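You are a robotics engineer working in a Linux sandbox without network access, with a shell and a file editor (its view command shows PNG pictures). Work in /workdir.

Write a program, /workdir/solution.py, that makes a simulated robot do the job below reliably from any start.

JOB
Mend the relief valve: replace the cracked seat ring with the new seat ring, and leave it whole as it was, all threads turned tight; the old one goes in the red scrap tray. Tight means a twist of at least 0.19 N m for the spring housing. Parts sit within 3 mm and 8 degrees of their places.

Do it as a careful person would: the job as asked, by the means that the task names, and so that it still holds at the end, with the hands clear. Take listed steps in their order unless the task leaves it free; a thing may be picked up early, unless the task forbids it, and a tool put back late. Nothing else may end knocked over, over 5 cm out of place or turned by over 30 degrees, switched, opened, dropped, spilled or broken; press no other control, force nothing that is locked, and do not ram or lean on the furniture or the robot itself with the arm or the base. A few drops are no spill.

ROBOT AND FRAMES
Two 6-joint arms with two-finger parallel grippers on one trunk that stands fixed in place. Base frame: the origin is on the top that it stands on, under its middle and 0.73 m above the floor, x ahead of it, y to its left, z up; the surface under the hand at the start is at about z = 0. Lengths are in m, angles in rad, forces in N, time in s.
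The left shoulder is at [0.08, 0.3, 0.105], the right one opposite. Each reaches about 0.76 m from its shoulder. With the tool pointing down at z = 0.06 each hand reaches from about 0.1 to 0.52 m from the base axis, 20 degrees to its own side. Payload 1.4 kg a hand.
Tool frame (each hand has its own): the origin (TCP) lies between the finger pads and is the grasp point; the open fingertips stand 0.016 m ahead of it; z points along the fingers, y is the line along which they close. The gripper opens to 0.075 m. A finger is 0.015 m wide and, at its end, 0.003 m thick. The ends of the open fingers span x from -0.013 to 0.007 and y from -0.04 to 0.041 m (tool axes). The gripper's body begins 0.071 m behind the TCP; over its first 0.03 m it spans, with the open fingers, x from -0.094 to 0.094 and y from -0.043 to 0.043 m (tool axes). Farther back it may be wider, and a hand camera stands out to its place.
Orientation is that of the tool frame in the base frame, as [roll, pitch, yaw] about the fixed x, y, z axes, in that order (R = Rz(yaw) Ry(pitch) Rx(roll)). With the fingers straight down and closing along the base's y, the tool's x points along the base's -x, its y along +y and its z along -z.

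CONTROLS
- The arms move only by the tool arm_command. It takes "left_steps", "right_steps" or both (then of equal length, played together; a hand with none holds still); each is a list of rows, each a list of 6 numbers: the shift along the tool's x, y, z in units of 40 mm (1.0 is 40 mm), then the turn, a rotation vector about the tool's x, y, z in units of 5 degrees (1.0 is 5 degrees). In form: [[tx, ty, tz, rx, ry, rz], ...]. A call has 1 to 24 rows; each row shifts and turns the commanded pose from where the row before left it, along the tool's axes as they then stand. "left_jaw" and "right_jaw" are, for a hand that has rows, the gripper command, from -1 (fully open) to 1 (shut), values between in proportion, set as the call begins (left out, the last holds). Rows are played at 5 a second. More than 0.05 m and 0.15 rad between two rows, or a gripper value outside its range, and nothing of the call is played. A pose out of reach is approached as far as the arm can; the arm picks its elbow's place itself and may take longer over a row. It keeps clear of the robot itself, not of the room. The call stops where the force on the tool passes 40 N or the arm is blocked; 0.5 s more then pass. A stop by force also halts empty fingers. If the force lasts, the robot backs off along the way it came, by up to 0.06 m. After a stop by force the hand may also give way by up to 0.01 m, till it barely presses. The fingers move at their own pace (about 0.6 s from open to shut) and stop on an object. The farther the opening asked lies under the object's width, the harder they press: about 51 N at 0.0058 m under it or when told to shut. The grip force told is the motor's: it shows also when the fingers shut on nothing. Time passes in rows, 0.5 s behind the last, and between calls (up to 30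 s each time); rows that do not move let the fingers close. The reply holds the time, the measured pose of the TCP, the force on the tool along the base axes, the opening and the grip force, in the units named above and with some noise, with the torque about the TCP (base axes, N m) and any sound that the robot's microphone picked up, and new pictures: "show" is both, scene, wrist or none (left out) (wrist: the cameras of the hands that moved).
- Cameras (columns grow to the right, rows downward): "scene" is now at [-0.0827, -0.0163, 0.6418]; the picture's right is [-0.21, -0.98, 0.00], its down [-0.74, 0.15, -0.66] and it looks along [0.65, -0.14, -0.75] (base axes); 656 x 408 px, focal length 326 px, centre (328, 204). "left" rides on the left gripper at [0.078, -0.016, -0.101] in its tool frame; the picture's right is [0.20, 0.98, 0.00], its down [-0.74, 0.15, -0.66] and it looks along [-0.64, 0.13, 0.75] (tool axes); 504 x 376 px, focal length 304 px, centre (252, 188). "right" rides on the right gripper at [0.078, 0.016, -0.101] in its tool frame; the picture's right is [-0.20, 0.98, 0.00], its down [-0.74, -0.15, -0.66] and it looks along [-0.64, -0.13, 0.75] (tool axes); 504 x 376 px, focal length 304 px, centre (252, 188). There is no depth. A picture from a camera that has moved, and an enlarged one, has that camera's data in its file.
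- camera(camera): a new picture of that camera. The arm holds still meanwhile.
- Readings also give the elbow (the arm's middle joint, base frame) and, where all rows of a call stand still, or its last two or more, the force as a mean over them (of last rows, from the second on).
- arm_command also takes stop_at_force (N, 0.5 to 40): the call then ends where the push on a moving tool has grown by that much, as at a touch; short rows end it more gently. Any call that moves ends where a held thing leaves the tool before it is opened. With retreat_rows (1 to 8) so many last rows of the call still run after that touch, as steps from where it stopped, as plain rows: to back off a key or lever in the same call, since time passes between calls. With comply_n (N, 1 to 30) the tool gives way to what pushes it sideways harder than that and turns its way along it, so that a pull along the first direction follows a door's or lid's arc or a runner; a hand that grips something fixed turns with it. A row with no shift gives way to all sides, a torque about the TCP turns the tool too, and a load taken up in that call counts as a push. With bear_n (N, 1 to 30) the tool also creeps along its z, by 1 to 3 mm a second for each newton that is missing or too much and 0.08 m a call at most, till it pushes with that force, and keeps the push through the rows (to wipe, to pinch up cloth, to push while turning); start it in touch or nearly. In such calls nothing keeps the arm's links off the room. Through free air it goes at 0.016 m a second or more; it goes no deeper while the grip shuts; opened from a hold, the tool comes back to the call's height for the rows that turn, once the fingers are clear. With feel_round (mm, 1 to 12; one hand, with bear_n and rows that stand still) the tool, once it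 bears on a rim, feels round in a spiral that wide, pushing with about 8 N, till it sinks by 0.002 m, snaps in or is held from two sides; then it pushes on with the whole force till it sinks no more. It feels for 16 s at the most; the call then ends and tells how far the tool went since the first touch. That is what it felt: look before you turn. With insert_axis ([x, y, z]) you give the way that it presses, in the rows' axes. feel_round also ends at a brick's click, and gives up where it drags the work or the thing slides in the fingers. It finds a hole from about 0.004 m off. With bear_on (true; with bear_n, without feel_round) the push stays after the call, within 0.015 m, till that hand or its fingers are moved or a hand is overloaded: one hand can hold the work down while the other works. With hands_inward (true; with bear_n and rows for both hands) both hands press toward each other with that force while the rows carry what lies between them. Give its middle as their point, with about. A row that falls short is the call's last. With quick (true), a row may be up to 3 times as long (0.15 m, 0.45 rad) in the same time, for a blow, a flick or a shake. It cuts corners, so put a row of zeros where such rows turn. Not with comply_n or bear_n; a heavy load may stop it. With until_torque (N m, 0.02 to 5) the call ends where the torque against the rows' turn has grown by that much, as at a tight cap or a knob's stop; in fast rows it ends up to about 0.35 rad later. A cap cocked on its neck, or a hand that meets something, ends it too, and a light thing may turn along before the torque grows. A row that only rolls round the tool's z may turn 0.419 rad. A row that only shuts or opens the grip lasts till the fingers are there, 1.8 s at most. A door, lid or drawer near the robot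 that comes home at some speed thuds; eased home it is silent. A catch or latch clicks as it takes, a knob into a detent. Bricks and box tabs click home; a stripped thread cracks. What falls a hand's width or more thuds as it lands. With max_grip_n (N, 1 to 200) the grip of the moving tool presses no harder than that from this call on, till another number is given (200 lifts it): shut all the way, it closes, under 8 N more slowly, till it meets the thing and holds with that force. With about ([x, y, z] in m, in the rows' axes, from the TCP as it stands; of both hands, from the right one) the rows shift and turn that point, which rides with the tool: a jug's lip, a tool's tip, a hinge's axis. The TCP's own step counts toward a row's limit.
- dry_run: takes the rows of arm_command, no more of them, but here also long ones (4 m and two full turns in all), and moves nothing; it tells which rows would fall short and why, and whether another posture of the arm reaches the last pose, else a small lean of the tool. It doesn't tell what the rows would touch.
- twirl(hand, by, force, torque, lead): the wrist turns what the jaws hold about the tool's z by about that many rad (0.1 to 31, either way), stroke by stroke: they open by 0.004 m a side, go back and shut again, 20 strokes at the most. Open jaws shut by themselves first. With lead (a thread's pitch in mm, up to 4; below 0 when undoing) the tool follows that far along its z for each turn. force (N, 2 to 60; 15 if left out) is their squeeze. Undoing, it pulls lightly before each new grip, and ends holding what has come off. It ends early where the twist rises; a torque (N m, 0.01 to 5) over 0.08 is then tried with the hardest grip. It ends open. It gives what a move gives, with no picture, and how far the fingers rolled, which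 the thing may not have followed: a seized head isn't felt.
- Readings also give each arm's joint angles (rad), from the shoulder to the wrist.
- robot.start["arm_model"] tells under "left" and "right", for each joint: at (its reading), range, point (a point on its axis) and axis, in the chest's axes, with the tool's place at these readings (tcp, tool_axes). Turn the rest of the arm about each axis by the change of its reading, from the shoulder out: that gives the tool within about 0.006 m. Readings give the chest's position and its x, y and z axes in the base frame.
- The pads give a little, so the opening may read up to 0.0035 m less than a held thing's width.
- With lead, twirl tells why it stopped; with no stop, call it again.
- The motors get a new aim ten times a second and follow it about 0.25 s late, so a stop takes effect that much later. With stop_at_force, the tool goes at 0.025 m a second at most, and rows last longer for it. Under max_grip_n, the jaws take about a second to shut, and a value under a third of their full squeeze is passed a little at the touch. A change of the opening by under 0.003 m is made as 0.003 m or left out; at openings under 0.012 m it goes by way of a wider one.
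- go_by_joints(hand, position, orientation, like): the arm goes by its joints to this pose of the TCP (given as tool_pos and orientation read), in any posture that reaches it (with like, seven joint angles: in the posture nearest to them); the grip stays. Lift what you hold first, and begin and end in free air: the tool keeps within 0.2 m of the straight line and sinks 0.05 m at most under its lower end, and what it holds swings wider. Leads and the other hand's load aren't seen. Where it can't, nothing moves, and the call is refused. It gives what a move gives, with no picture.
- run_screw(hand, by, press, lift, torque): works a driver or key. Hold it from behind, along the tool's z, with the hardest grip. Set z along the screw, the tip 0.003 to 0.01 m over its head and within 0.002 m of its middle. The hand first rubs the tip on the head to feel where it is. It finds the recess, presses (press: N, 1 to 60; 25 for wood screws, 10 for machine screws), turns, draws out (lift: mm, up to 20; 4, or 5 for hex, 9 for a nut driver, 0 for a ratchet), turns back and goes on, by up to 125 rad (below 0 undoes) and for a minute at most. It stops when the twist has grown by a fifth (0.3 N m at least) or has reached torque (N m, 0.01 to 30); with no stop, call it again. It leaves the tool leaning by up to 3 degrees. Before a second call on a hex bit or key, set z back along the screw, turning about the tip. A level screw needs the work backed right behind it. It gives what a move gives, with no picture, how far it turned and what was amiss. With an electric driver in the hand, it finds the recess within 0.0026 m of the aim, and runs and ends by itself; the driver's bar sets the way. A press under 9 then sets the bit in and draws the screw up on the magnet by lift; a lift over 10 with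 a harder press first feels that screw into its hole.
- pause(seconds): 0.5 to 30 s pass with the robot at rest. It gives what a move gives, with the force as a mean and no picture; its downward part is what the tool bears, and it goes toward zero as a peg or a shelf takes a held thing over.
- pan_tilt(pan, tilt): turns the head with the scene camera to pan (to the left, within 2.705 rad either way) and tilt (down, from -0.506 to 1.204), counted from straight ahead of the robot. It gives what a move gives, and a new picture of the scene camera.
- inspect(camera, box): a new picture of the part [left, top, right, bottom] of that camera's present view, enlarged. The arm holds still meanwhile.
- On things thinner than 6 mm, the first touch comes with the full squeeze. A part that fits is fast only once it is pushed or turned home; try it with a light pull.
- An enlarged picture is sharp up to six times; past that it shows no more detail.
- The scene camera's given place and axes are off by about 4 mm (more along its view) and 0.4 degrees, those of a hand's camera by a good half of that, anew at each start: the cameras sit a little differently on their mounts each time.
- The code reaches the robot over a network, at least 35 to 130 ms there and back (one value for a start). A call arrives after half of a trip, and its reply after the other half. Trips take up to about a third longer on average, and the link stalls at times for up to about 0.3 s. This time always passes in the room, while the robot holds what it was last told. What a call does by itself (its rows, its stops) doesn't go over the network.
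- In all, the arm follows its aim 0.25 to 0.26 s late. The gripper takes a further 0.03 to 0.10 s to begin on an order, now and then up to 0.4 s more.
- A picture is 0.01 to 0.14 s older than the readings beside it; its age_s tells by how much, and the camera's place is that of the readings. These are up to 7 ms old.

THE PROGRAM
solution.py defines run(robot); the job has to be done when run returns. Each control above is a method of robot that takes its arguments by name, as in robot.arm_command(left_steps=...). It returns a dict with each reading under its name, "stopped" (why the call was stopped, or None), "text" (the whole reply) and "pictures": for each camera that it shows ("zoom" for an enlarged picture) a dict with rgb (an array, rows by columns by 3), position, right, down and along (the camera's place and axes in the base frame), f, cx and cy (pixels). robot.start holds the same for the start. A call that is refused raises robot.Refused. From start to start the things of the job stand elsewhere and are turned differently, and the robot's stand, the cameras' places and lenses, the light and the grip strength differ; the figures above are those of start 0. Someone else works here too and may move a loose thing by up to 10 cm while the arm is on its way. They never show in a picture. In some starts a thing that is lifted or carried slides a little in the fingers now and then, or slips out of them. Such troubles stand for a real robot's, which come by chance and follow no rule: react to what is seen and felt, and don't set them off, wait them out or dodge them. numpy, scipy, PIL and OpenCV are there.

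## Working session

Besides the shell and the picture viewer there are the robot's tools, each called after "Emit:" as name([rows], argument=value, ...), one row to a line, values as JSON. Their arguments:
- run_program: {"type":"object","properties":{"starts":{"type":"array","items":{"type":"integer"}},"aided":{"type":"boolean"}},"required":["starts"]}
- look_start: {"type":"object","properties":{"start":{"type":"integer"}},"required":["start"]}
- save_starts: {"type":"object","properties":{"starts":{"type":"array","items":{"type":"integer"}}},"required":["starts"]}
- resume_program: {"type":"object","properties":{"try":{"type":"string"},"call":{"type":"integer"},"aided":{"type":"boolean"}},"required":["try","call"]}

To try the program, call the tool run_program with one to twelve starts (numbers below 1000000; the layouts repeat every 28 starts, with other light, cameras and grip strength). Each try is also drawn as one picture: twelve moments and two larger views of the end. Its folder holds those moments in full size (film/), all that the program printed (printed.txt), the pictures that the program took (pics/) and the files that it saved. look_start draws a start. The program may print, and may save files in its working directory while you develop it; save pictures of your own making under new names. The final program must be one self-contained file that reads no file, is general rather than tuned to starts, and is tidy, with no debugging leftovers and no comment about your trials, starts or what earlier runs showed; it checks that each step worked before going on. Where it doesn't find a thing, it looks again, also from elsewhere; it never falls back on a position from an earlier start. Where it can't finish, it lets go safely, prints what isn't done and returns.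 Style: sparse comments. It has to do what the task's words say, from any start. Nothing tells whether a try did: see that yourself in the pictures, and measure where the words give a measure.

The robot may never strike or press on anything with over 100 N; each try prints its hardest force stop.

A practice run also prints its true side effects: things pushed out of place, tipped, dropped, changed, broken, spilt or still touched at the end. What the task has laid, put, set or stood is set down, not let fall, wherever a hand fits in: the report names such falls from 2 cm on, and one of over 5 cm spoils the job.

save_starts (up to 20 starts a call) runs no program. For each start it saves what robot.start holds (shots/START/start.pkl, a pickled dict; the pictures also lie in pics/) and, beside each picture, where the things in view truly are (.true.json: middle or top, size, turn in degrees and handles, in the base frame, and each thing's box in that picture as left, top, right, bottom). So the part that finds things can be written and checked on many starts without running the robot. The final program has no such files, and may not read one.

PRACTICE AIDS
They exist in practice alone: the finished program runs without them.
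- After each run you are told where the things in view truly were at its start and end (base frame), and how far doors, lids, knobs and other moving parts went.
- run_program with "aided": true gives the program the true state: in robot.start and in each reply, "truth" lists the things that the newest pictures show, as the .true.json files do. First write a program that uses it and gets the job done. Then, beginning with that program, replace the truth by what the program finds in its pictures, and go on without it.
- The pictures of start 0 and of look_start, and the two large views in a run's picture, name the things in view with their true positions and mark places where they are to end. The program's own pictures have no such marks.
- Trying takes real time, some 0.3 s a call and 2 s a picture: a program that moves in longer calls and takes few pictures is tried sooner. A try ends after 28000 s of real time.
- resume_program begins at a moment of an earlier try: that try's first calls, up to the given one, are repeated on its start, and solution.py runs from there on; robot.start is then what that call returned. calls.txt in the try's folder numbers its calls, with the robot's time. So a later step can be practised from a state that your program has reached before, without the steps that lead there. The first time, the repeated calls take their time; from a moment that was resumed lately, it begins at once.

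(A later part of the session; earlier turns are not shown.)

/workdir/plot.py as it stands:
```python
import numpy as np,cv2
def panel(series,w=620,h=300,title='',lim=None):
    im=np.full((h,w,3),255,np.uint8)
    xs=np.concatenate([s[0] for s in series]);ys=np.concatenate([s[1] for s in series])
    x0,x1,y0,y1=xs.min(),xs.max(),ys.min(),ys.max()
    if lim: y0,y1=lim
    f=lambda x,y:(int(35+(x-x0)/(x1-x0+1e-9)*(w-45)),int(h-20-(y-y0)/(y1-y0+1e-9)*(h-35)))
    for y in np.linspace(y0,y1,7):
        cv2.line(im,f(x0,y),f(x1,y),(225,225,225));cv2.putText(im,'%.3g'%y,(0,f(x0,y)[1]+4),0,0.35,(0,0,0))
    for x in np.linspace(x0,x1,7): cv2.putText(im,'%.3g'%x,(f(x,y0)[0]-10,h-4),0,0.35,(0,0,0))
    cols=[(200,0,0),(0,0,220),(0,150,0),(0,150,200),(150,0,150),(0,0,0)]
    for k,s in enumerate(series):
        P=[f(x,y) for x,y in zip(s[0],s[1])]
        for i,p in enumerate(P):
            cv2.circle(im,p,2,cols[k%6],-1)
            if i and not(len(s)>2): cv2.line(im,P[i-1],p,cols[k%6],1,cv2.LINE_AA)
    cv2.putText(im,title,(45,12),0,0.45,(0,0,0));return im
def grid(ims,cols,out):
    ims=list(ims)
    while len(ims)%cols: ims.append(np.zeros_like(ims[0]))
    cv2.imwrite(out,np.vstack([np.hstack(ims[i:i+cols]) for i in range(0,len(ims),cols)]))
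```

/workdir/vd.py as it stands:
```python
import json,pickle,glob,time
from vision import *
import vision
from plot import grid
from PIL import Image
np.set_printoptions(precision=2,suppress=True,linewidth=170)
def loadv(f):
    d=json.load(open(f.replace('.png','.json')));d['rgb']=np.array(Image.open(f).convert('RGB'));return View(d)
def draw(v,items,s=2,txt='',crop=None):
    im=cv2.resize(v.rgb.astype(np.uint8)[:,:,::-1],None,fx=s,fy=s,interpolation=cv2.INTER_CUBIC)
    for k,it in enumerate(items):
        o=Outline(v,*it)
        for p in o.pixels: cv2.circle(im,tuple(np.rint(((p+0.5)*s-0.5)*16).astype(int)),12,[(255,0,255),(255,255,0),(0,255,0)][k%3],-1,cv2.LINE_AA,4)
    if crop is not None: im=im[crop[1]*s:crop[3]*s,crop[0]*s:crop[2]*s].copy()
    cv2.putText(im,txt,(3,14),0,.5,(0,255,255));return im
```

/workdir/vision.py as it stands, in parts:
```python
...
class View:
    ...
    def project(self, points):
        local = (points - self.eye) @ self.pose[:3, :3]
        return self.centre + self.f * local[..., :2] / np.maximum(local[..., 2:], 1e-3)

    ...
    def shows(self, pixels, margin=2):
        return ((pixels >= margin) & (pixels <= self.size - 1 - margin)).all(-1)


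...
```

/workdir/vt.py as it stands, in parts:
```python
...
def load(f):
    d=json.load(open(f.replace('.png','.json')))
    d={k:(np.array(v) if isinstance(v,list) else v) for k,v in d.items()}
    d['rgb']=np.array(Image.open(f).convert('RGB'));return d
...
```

View /workdir/tmp/m2.png

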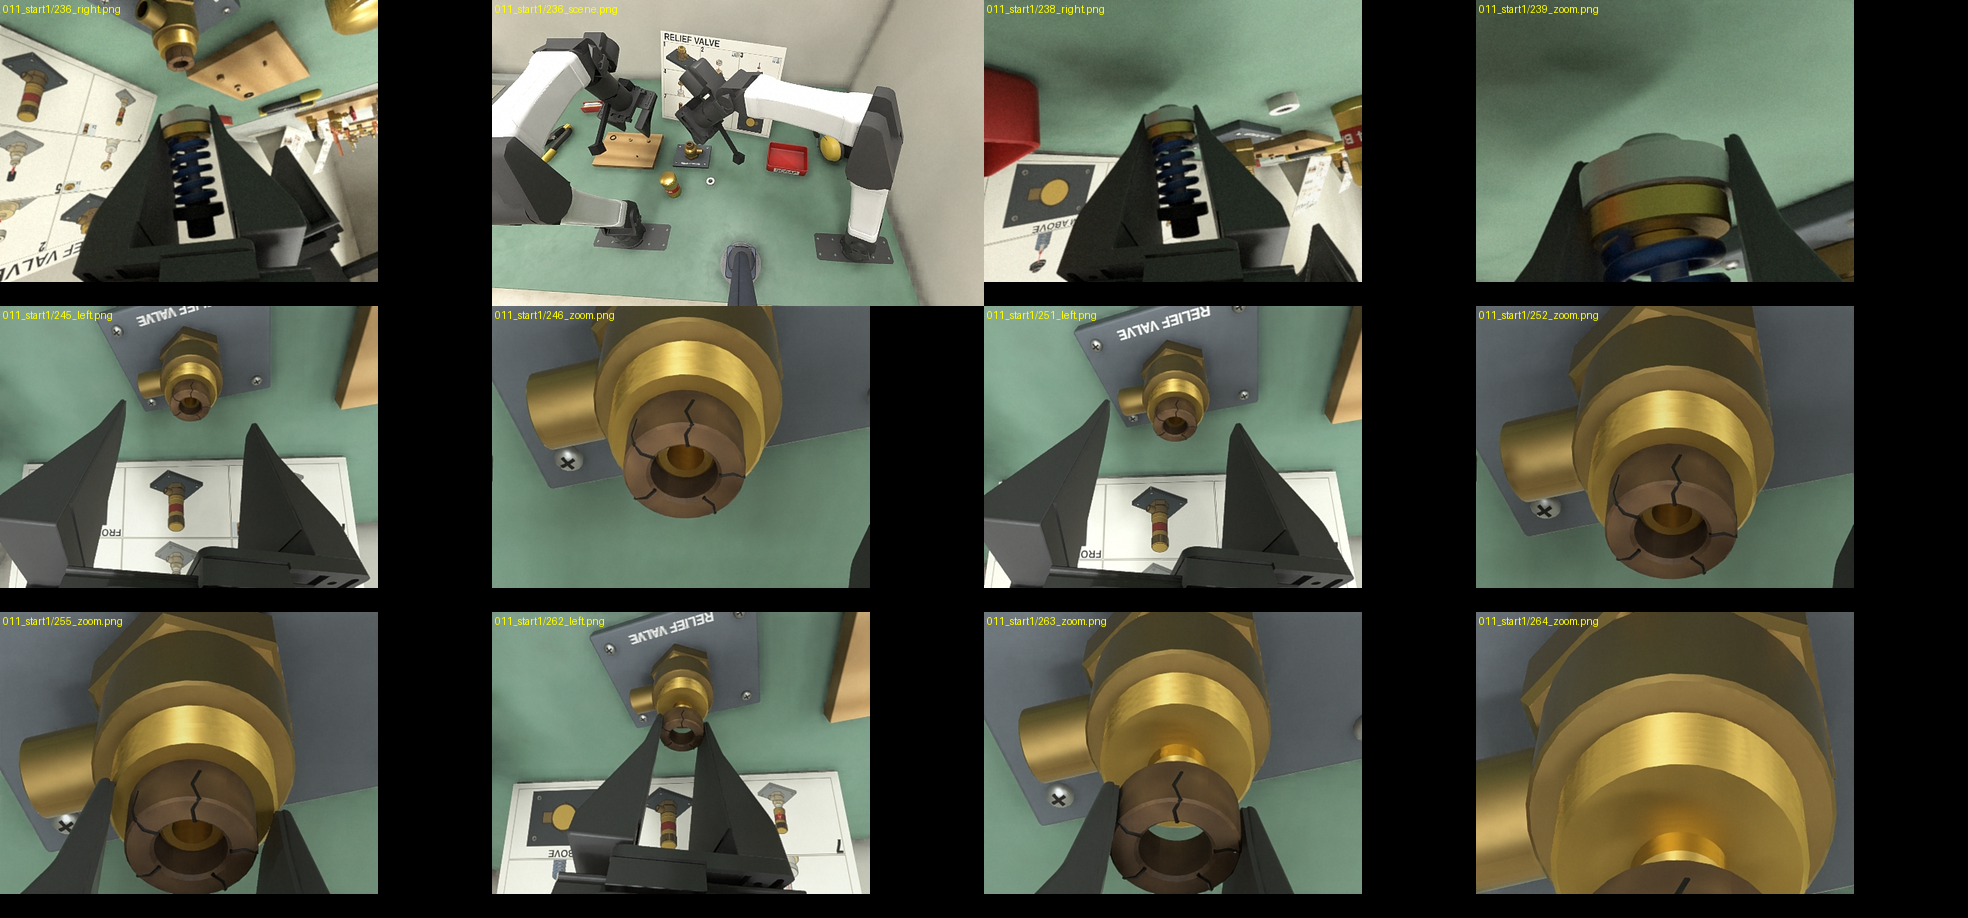

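View /workdir/tmp/a.png

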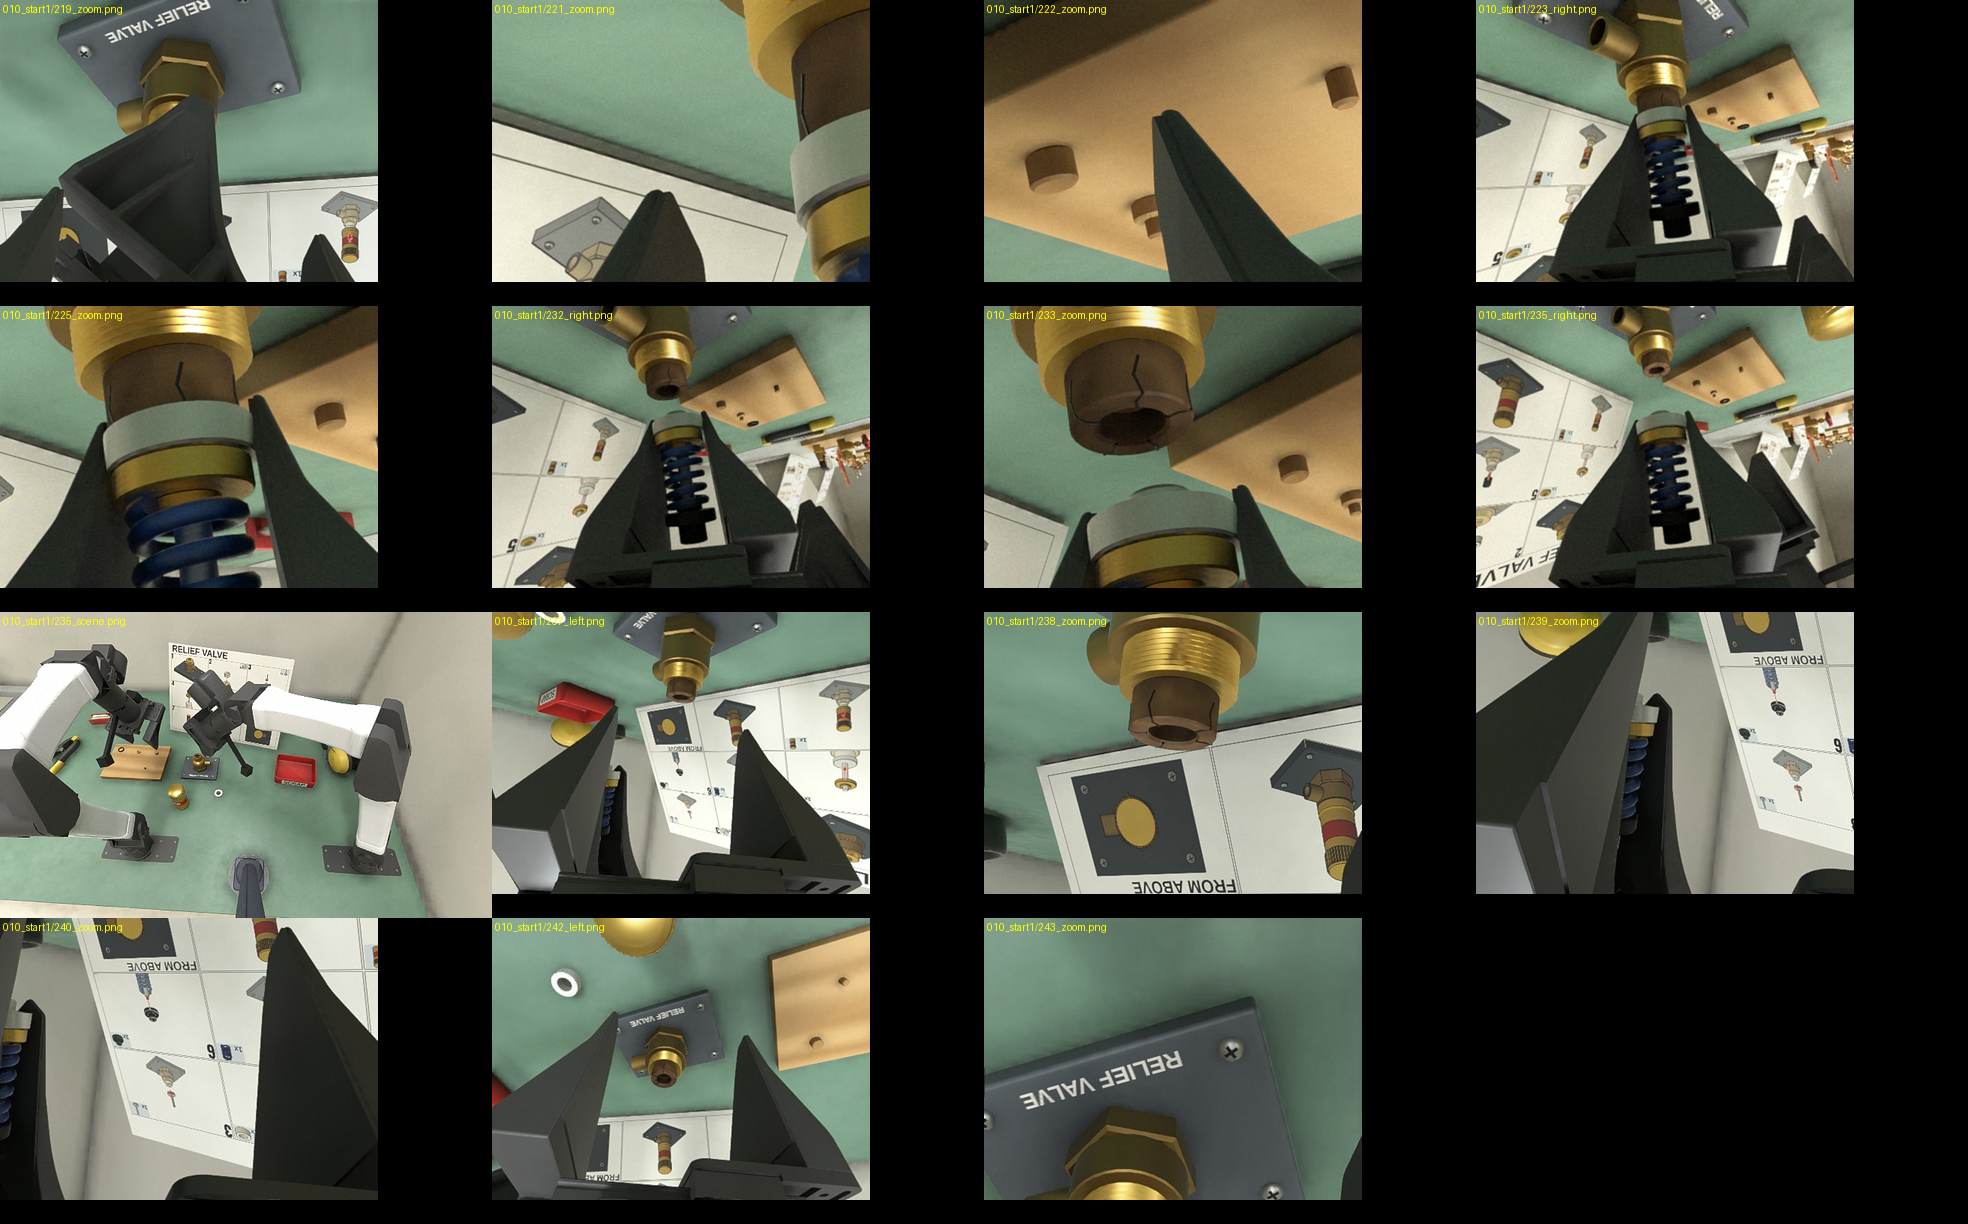

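View /workdir/tmp/b.png

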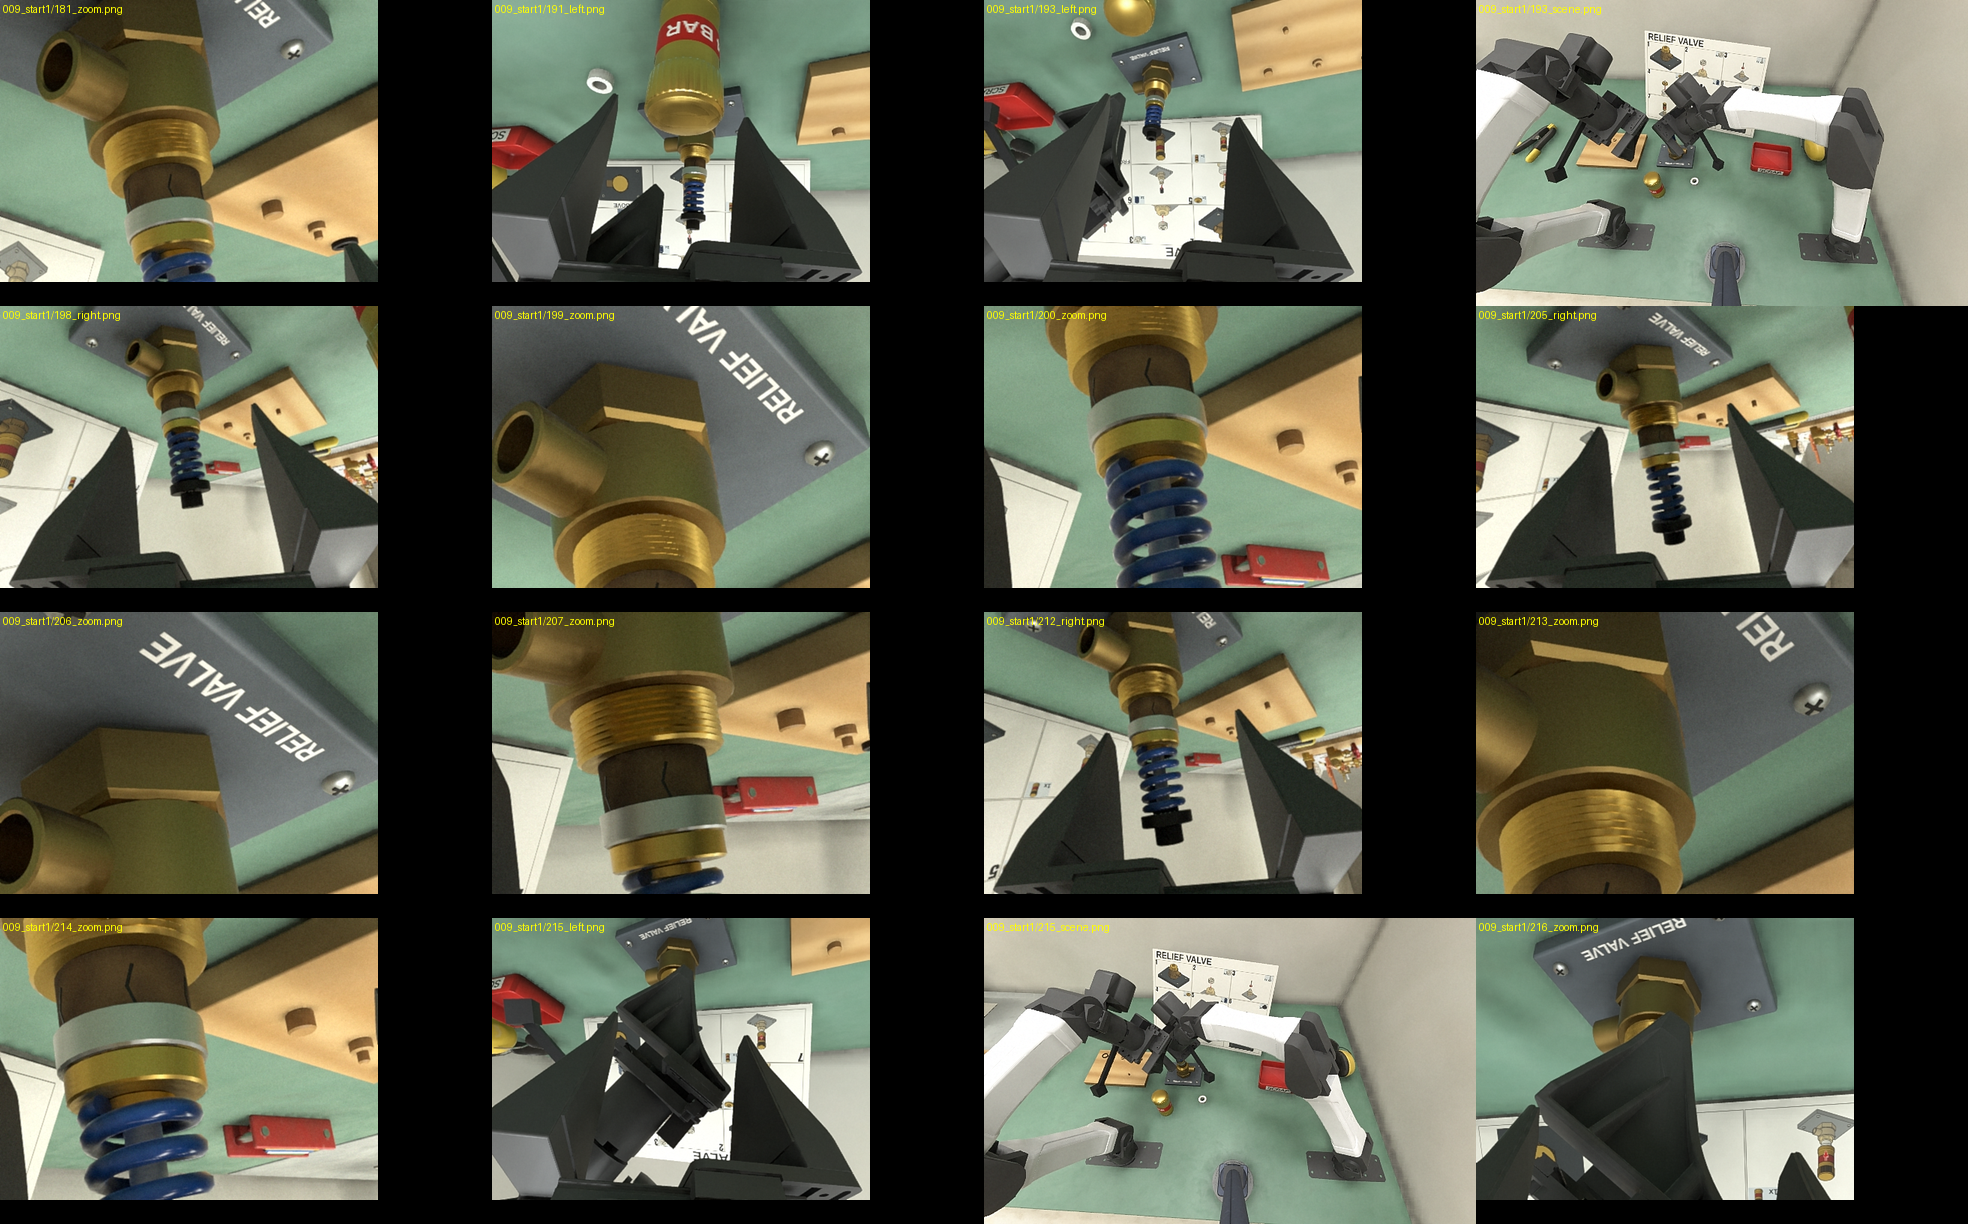

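```bash
cd /workdir; cat runs/011_start1/pics/246_zoom.json; echo; python -c "
import pickle,numpy as np
s=pickle.load(open('shots/1/start.pkl','rb'))
for k,v in s.items():
    if k not in('pictures','text'): print(k,v)
print({k:v for k,v in s['pictures']['left'].items() if k!='rgb'})
for i in range(14):
    s=pickle.load(open(f'shots/{i}/start.pkl','rb'));p=s['pictures']['scene'];im=p['rgb'].astype(float)
    m=(im[...,1]>im[...,0]*1.08)&(im[...,1]>im[...,2]*1.05)
    print(i,np.round(p['position'],3),s['head pan, tilt'],round(p['f']),np.median(im[m],0),round(m.mean(),2),s['left_tool_pos'],s['right_tool_pos'])
"
```

```text
{"position": [0.2396, 0.2033, 0.185], "right": [0.2174, 0.9755, -0.0323], "down": [0.6339, -0.116, 0.7646], "along": [0.7422, -0.1868, -0.6437], "f": 910.5, "cx": 252.0, "cy": 384.5, "age_s": 0.043}
stopped None
time 0.0
left_tool_pos [0.3983, 0.2942, 0.1253]
left_orientation [-3.131, -0.007, -3.138]
left_ft_force [-1.1, 0.3, -0.3]
left_moment [-0.02, -0.03, -0.04]
left_opening 0.075
left_grip_force 0.1
left_joint angles [0.01, 0.442, 0.0, 1.285, 1.424, 1.559, 0.012]
left_elbow [0.1929, 0.2991, 0.344]
right_tool_pos [0.394, -0.2947, 0.1268]
right_orientation [3.131, -0.035, 3.14]
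right_ft_force [0.7, 0.6, 0.1]
right_moment [0.02, 0.01, -0.02]
right_opening 0.075
right_grip_force 0.1
right_joint angles [0.009, 0.452, 0.0, 1.269, 1.456, 1.56, 0.01]
right_elbow [0.1951, -0.2991, 0.343]
chest position [0.0002, 0.0001, 0.105]
chest axes [[1.0, 0.0, 0.0], [0.0, 1.0, 0.0], [0.0, 0.0, 1.0]]
head pan, tilt [0.051, 0.949]
arm_model {'left': {'at': [0.0096, 0.44104, 0.0, 1.28421, 1.42349, 1.55945, 0.01292], 'range': [[-2.58309, 3.01942], [-1.53589, 2.05949], [0.0, 0.0], [0.03491, 3.05433], [-1.53589, 1.53589], [0.03491, 3.10669], [-2.05949, 2.05949]], 'point': [[0.06, 0.3, -0.0409], [0.08, 0.2998, 0.0], [0.08, 0.2998, 0.0], [0.1927, 0.2987, 0.2388], [0.444, 0.2963, 0.2604], [0.4829, 0.2959, 0.1861], [0.4432, 0.2959, 0.1511]], 'axis': [[0.0, 0.0, -1.0], [0.0097, 1.0, 0.0], [0.0, 0.0, 0.0], [0.0097, 1.0, 0.0], [0.0097, 1.0, 0.0], [0.9999, -0.0097, -0.0071], [0.0072, 0.0113, 0.9999]], 'slides': [False, False, False, False, False, False, False], 'tcp': [0.3983, 0.2943, 0.0204], 'tool_axes': [[-1.0, -0.0032, 0.0072], [-0.0033, 0.9999, -0.0113], [-0.0072, -0.0113, -0.9999]]}, 'right': {'at': [0.0089, 0.45152, 0.0, 1.26903, 1.45578, 1.55998, 0.0103], 'range': [[-2.58309, 3.01942], [-1.53589, 2.05949], [0.0, 0.0], [0.03491, 3.05433], [-1.53589, 1.53589], [0.03491, 3.10669], [-2.05949, 2.05949]], 'point': [[0.06, -0.3, -0.0409], [0.08, -0.2998, 0.0], [0.08, -0.2998, 0.0], [0.1952, -0.2988, 0.2376], [0.4464, -0.2965, 0.2604], [0.4833, -0.2962, 0.185], [0.4426, -0.2962, 0.1511]], 'axis': [[0.0, 0.0, 1.0], [-0.009, 1.0, 0.0], [0.0, 0.0, 0.0], [-0.009, 1.0, 0.0], [-0.009, 1.0, 0.0], [-0.9994, -0.009, 0.0348], [-0.0349, 0.0104, -0.9993]], 'slides': [False, False, False, False, False, False, False], 'tcp': [0.394, -0.2948, 0.0218], 'tool_axes': [[-0.9994, 0.0014, 0.0349],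 [0.0018, 0.9999, 0.0104], [-0.0349, 0.0104, -0.9993]]}}
{'position': array([0.3214, 0.279 , 0.2267]), 'right': array([-0.2051,  0.9787, -0.0094]), 'down': array([0.743 , 0.162 , 0.6494]), 'along': array([ 0.6371,  0.1262, -0.7604]), 'f': 303.5, 'cx': 252.0, 'cy': 188.0, 'age_s': 0.016}
0 [-0.083 -0.016  0.642] [-0.208, 0.852] 326 [ 98. 115.  88.] 0.34 [0.3969, 0.2947, 0.1149] [0.3977, -0.2945, 0.1205]
1 [-0.087  0.004  0.634] [0.051, 0.949] 297 [136. 164. 141.] 0.36 [0.3983, 0.2942, 0.1253] [0.394, -0.2947, 0.1268]
2 [-0.089  0.006  0.632] [0.082, 0.986] 308 [121. 141. 113.] 0.41 [0.3977, 0.2949, 0.1167] [0.3981, -0.295, 0.1223]
3 [-0.089  0.016  0.633] [0.22, 0.965] 289 [ 97. 111.  89.] 0.33 [0.3989, 0.2946, 0.1103] [0.3979, -0.2945, 0.1208]
4 [-0.089  0.004  0.632] [0.063, 0.981] 337 [106. 127. 109.] 0.45 [0.399, 0.2953, 0.1161] [0.3988, -0.2954, 0.1207]
5 [-0.103 -0.028  0.624] [-0.45, 1.101] 321 [ 97. 110.  87.] 0.34 [0.3973, 0.2952, 0.1223] [0.3953, -0.2942, 0.1278]
6 [-0.099 -0.009  0.622] [-0.143, 1.124] 289 [102. 120.  97.] 0.32 [0.3993, 0.2945, 0.1109] [0.3983, -0.2947, 0.1208]
7 [-0.084 -0.019  0.642] [-0.246, 0.853] 263 [117. 143. 121.] 0.24 [0.3983, 0.2951, 0.1175] [0.3958, -0.2951, 0.1229]
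8 [-0.092 -0.001  0.629] [-0.009, 1.03] 304 [121. 145. 117.] 0.4 [0.396, 0.2949, 0.1147] [0.4003, -0.2949, 0.1202]
9 [-0.089 -0.009  0.632] [-0.122, 0.976] 327 [129. 162. 133.] 0.43 [0.3983, 0.2949, 0.1158] [0.3986, -0.2947, 0.1207]
10 [-0.094 -0.011  0.627] [-0.171, 1.058] 269 [127. 146. 121.] 0.31 [0.3983, 0.2946, 0.116] [0.3979, -0.2949, 0.1211]
11 [-0.102  0.029  0.625] [0.457, 1.079] 264 [ 85. 103.  87.] 0.28 [0.3919, 0.2952, 0.1175] [0.3988, -0.2953, 0.1203]
12 [-0.082 -0.028  0.648] [-0.347, 0.782] 328 [105. 131. 113.] 0.32 [0.3966, 0.2939, 0.1155] [0.3979, -0.2948, 0.1205]
13 [-0.091  0.008  0.63 ] [0.113, 1.012] 260 [ 96. 122. 107.] 0.3 [0.3977, 0.2945, 0.1161] [0.3991, -0.2954, 0.1207]
```

```bash
cd /workdir; cat > tmp/c1.py <<'E'
import sys;sys.path.insert(0,'/workdir')
from vd import *
def tones(rgb):
    rgb=cv2.GaussianBlur(rgb,(0,0),0.8)+6
    r,g,b=np.moveaxis(rgb,-1,0)
    green=(g>1.07*r)&(g>1.04*b)&(g>50)
    t=np.log(rgb/np.median(rgb[green],0))
    return t[...,0]-t[...,1],t[...,2]-t[...,1],t[...,1]
ims=[]
for i in range(14):
    v=loadv(f'shots/{i}/pics/000_scene.png');tr=json.load(open(f'shots/{i}/pics/000_scene.true.json'))['things']
    a,b,l=tones(v.rgb)
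    out=[]
    for t in tr:
        if t['name'] in('new seat ring','red scrap tray','small parts board','spring housing','relief valve leaflet'):
            p=np.array(t['centre']);
            if t['name']=='new seat ring': p=p+[0,0.0095,0.006]
            if t['name']=='spring housing': p=p+[-0.02,0,-0.005]
            if t['name']=='small parts board': p=p+[-0.04,-0.07,0.015]
            u=np.rint(v.project(p)).astype(int)
            if v.shows(u): out.append('%s %.2f %.2f %.2f'%(t['name'].split()[-1],a[u[1],u[0]],b[u[1],u[0]],l[u[1],u[0]]))
    print(i,' | '.join(out))
    cls=np.zeros(a.shape+(3,),np.uint8)
    cls[(np.abs(a)<0.075)&(np.abs(b)<0.09)&(l>-0.9)&(l<0.35)]=(0,160,0)
    cls[(a>0.75)&(b>-0.3)]=(0,0,255)
    cls[(a>0.25)&(b<-0.3)]=(0,200,255)
    cls[(a>0.1)&(a<0.35)&(b>-0.1)&(l>0.0)]=(255,255,255)
    ims.append(cv2.resize(cls,None,fx=.6,fy=.6,interpolation=cv2.INTER_AREA))
grid(ims,4,'tmp/m.png')
E
python tmp/c1.py
```

```text
0 housing 1.21 -0.40 -1.16 | board 0.41 -0.22 0.19 | tray 1.29 0.06 -0.71 | leaflet 0.25 0.04 -0.32
1 ring 0.11 0.07 0.04 | housing 0.57 -0.50 -0.63 | board 0.40 -0.24 -0.05 | tray 1.27 0.05 -0.88 | leaflet 0.19 0.11 0.22
2 ring 0.14 0.12 0.39 | housing 1.37 -0.16 -1.50 | tray 1.30 0.05 -0.85 | board 0.39 -0.22 0.12 | leaflet 0.22 0.10 0.30
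3 ring 0.19 0.00 -0.53 | housing 1.00 -0.19 -1.10 | board 0.41 -0.24 -0.01 | tray 1.29 0.06 -0.83 | leaflet 0.22 0.08 0.34
4 ring 0.17 0.07 0.40 | housing 1.43 -0.19 -1.46 | board 0.40 -0.21 0.16 | tray 1.30 0.01 -0.80 | leaflet 0.22 0.07 0.24
5 ring 0.04 -0.01 -0.16 | housing 1.49 -0.16 -1.42 | board 0.40 -0.23 0.17 | tray 1.33 0.06 -0.83 | leaflet 0.22 0.09 0.38
6 ring 0.19 0.10 0.42 | housing 1.40 -0.18 -1.41 | board 0.40 -0.23 0.10 | tray 1.25 0.06 -0.79 | leaflet 0.22 0.07 -0.03
7 ring 0.17 0.12 0.35 | housing 1.19 -0.36 -1.28 | board 0.40 -0.24 0.02 | tray 1.17 0.06 -0.66 | leaflet 0.22 0.04 -0.44
8 ring 0.16 0.16 0.41 | housing 0.73 -0.44 -0.77 | board 0.37 -0.20 0.20 | tray 1.41 0.04 -0.98 | leaflet 0.20 0.09 0.36
9 ring 0.15 0.08 -0.44 | housing 1.31 -0.23 -1.42 | board 0.34 -0.19 0.21 | tray 1.18 0.07 -0.72 | leaflet 0.19 0.09 0.33
10 ring 0.08 0.06 0.20 | housing 1.10 -0.42 -1.17 | board 0.37 -0.19 0.18 | leaflet 0.20 0.08 0.37 | tray 0.97 0.10 -0.45
11 ring 0.19 0.10 0.48 | housing 0.96 -0.53 -0.99 | board 0.41 -0.22 0.21 | leaflet 0.23 0.08 0.40 | tray 0.98 0.10 -0.36
12 ring 0.26 -0.25 -0.45 | housing 1.41 -0.19 -1.32 | tray 1.37 0.08 -0.83 | board 0.40 -0.20 0.24 | leaflet 0.23 0.08 -0.13
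13 ring 0.19 0.08 0.49 | housing 1.40 -0.16 -1.27 | board 0.40 -0.22 0.17 | tray 1.25 0.05 -0.71 | leaflet 0.22 0.06 -0.06
```

View /workdir/tmp/m.png

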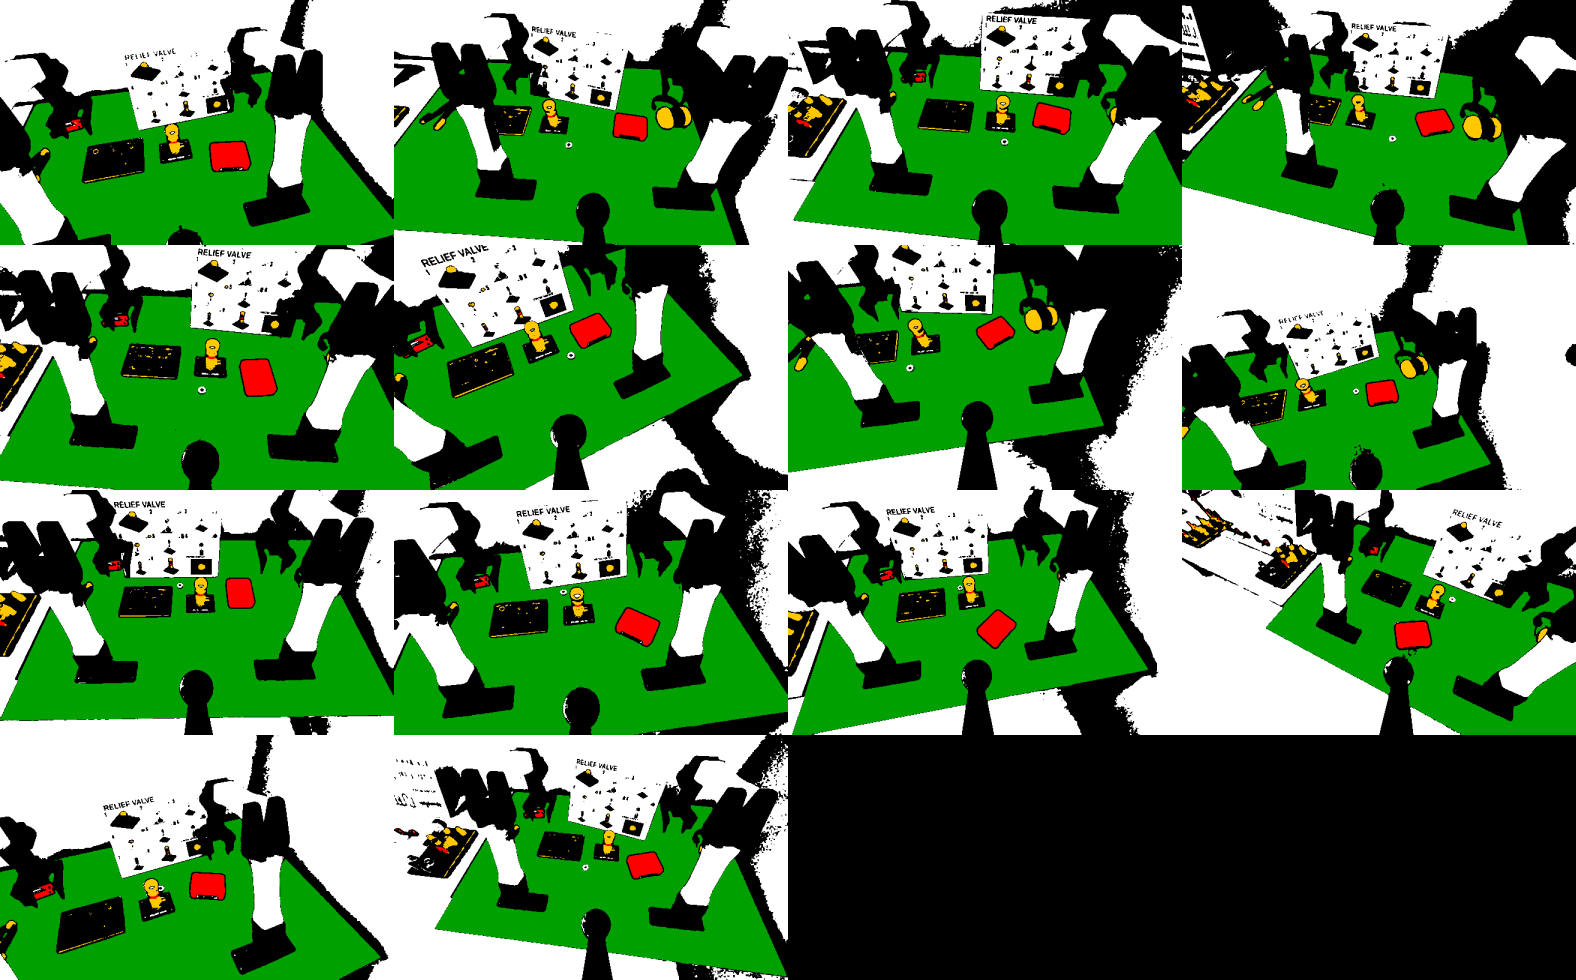

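```bash
cd /workdir; cat ba.py; cat dev.py | head -150
```

```text
from vd import *
def bundle(feats,sets,iters=6,verbose=True):
    """feats: name -> ['wall',r,z0,z1,cue] | ['rim',r,z,inward,span,cue,(sig_r,sig_z)]; sets: [views,pose,names,solids,plate,spread]"""
    names=list(feats);init={n:list(feats[n]) for n in names}
    def build(S):
        w=[n for n in S[2] if feats[n][0]=='wall'];r=[n for n in S[2] if feats[n][0]=='rim']
        sh=Shape(S[3],[tuple(feats[n][1:5]) for n in w],[tuple(feats[n][1:6]) for n in r],plate_outline if S[4] else None)
        return sh,([None]*4 if S[4] else [])+[n for n in w for _ in (0,1)]+r
    for it in range(iters):
        N=2*len(names);H=np.zeros((N,N));g=np.zeros(N);stats={}
        for S in sets:
            sh,tags=build(S)
            S[1],sup=refine(S[0],sh,S[1],S[1],S[5])
            outs,w,res,pull=refine.last
            A=np.vstack([o.shift for o in outs]);P=apply(np.linalg.inv(S[1]),np.vstack([o.points for o in outs]));tg=np.concatenate([o.tags for o in outs])
            out=P*[1,1,0];out/=np.linalg.norm(out,axis=1)[:,None]
            B=np.zeros((len(A),N));R=S[1][:3,:3]
            for i,t in enumerate(tg):
                stats.setdefault(tags[t],[]).append((pull[i]>0.2,res[i]/np.linalg.norm(A[i,:3])*1e3))
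                if tags[t] is None: continue
                k=names.index(tags[t]);B[i,2*k]=A[i,:3]@R@out[i]
                if feats[tags[t]][0]=='rim': B[i,2*k+1]=A[i,:3]@R[:,2]
            A=A@S[5];w=w/4
            AA=np.linalg.inv((A.T*w)@A+np.eye(A.shape[1]));BA=(B.T*w)@A
            H+=(B.T*w)@B-BA@AA@BA.T;g+=(B.T*w)@res-BA@AA@((A.T*w)@res)
        for k,n in enumerate(names):
            sg=feats[n][6] if feats[n][0]=='rim' and len(feats[n])>6 else (feats[n][5],1) if feats[n][0]=='wall' and len(feats[n])>5 else (1e-3,1e-3)
            for j in (0,1):
                H[2*k+j,2*k+j]+=1/sg[j]**2
                if feats[n][0]=='rim' or j==0: g[2*k+j]+=(init[n][1+j]-feats[n][1+j])/sg[j]**2
        d=np.linalg.solve(H,g)
        for k,n in enumerate(names):
            feats[n][1]+=d[2*k]
            if feats[n][0]=='rim': feats[n][2]+=d[2*k+1]
    sd=np.sqrt(np.diag(np.linalg.inv(H)))
    if verbose:
      for k,n in enumerate(names):
        a=np.array(stats.get(n,[(0,0)]));print('%-10s r %.2f z %.2f  sd %.2f %.2f  n %d support %.2f rms %.2f'%(n,feats[n][1]*1e3,feats[n][2]*1e3,sd[2*k]*1e3,min(sd[2*k+1],.009)*1e3,len(a),a[:,0].mean(),np.sqrt((a[:,0]*a[:,1]**2).sum()/(a[:,0].sum()+1e-9))))
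      if None in stats: a=np.array(stats[None]);print('plate support %.2f mean %.2f rms %.2f'%(a[:,0].mean(),a[a[:,0]>0,1].mean(),a[a[:,0]>0,1].std()))
    return build
import numpy as np, pickle, os
from scipy.spatial.transform import Rotation as Rot
np.set_printoptions(precision=4,suppress=True,linewidth=150)
def rv(v): return Rot.from_rotvec(v).as_matrix()
def logR(R): return Rot.from_matrix(R).as_rotvec()
def toolR(az,tilt,roll=0):
    return rv([0,0,az])@rv([0,-tilt,0])@np.diag([-1,1,-1.])@rv([0,0,roll])
class Arm:
    def __init__(s,robot,hand):
        s.robot,s.hand=robot,hand
        s.r=robot.start; s.pc,s.Rc=s.pose()
        s.base=np.array([0.06,0.3 if hand=='left' else -0.3])
    def pose(s):
        return np.array(s.r[s.hand+'_tool_pos']),Rot.from_euler('xyz',s.r[s.hand+'_orientation']).as_matrix()
    def az(s,p): return np.arctan2(p[1]-s.base[1],p[0]-s.base[0])
    def show(s,tag=''):
        p,R=s.pose();h=s.hand
        print(tag,'t',s.r['time'],'p',p,'err mm',(p-s.pc)*1e3,'rot deg',np.degrees(logR(R@s.Rc.T)).round(2),'F',s.r[h+'_ft_force'],'M',s.r[h+'_moment'],'open',s.r[h+'_opening'],s.r[h+'_grip_force'],'q',s.r[h+'_joint angles'],'stop',s.r['stopped'])
    def rows(s,rows,jaw=None,**kw):
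        if jaw is not None: kw[s.hand+'_jaw']=jaw
        s.r=s.robot.arm_command(**{s.hand+'_steps':[list(map(float,r)) for r in rows]},**kw)
        return s.r
    def move(s,p,R=None,step=0.03,rstep=0.1,hold=0,**kw):
        p=np.array(p,float);R=s.Rc if R is None else R
        w=logR(s.Rc.T@R)
        n=int(max(1,np.ceil(np.linalg.norm(p-s.pc)/step),np.ceil(np.linalg.norm(w)/rstep)))
        rows=[np.r_[(s.Rc@rv(w*i/n)).T@(p-s.pc)/n/0.04,np.degrees(w/n)/5] for i in range(n)]+[np.zeros(6)]*hold
        s.pc,s.Rc=p,R
        for i in range(0,len(rows),24): s.rows(rows[i:i+24],**kw)
        return s.r
    def go(s,p,R=None,n=3,tol=0.0007,**kw):
        p=np.array(p,float);R=s.Rc if R is None else R
        s.move(p,R,**kw)
        for i in range(n):
            q,Q=s.pose()
            if np.linalg.norm(p-q)<tol: break
            s.move(s.pc+0.8*(p-q),rv(0.5*logR(R@Q.T))@s.Rc)
    def sync(s): s.pc,s.Rc=s.pose()
    def truth(s):
        for t in s.r.get('truth',[]):
            if any(w in t['name'] for w in ('housing','ring','plate','poppet','spring','stem','seat','disc')) and 'clamp' not in t['name']: print('   T',t)
```

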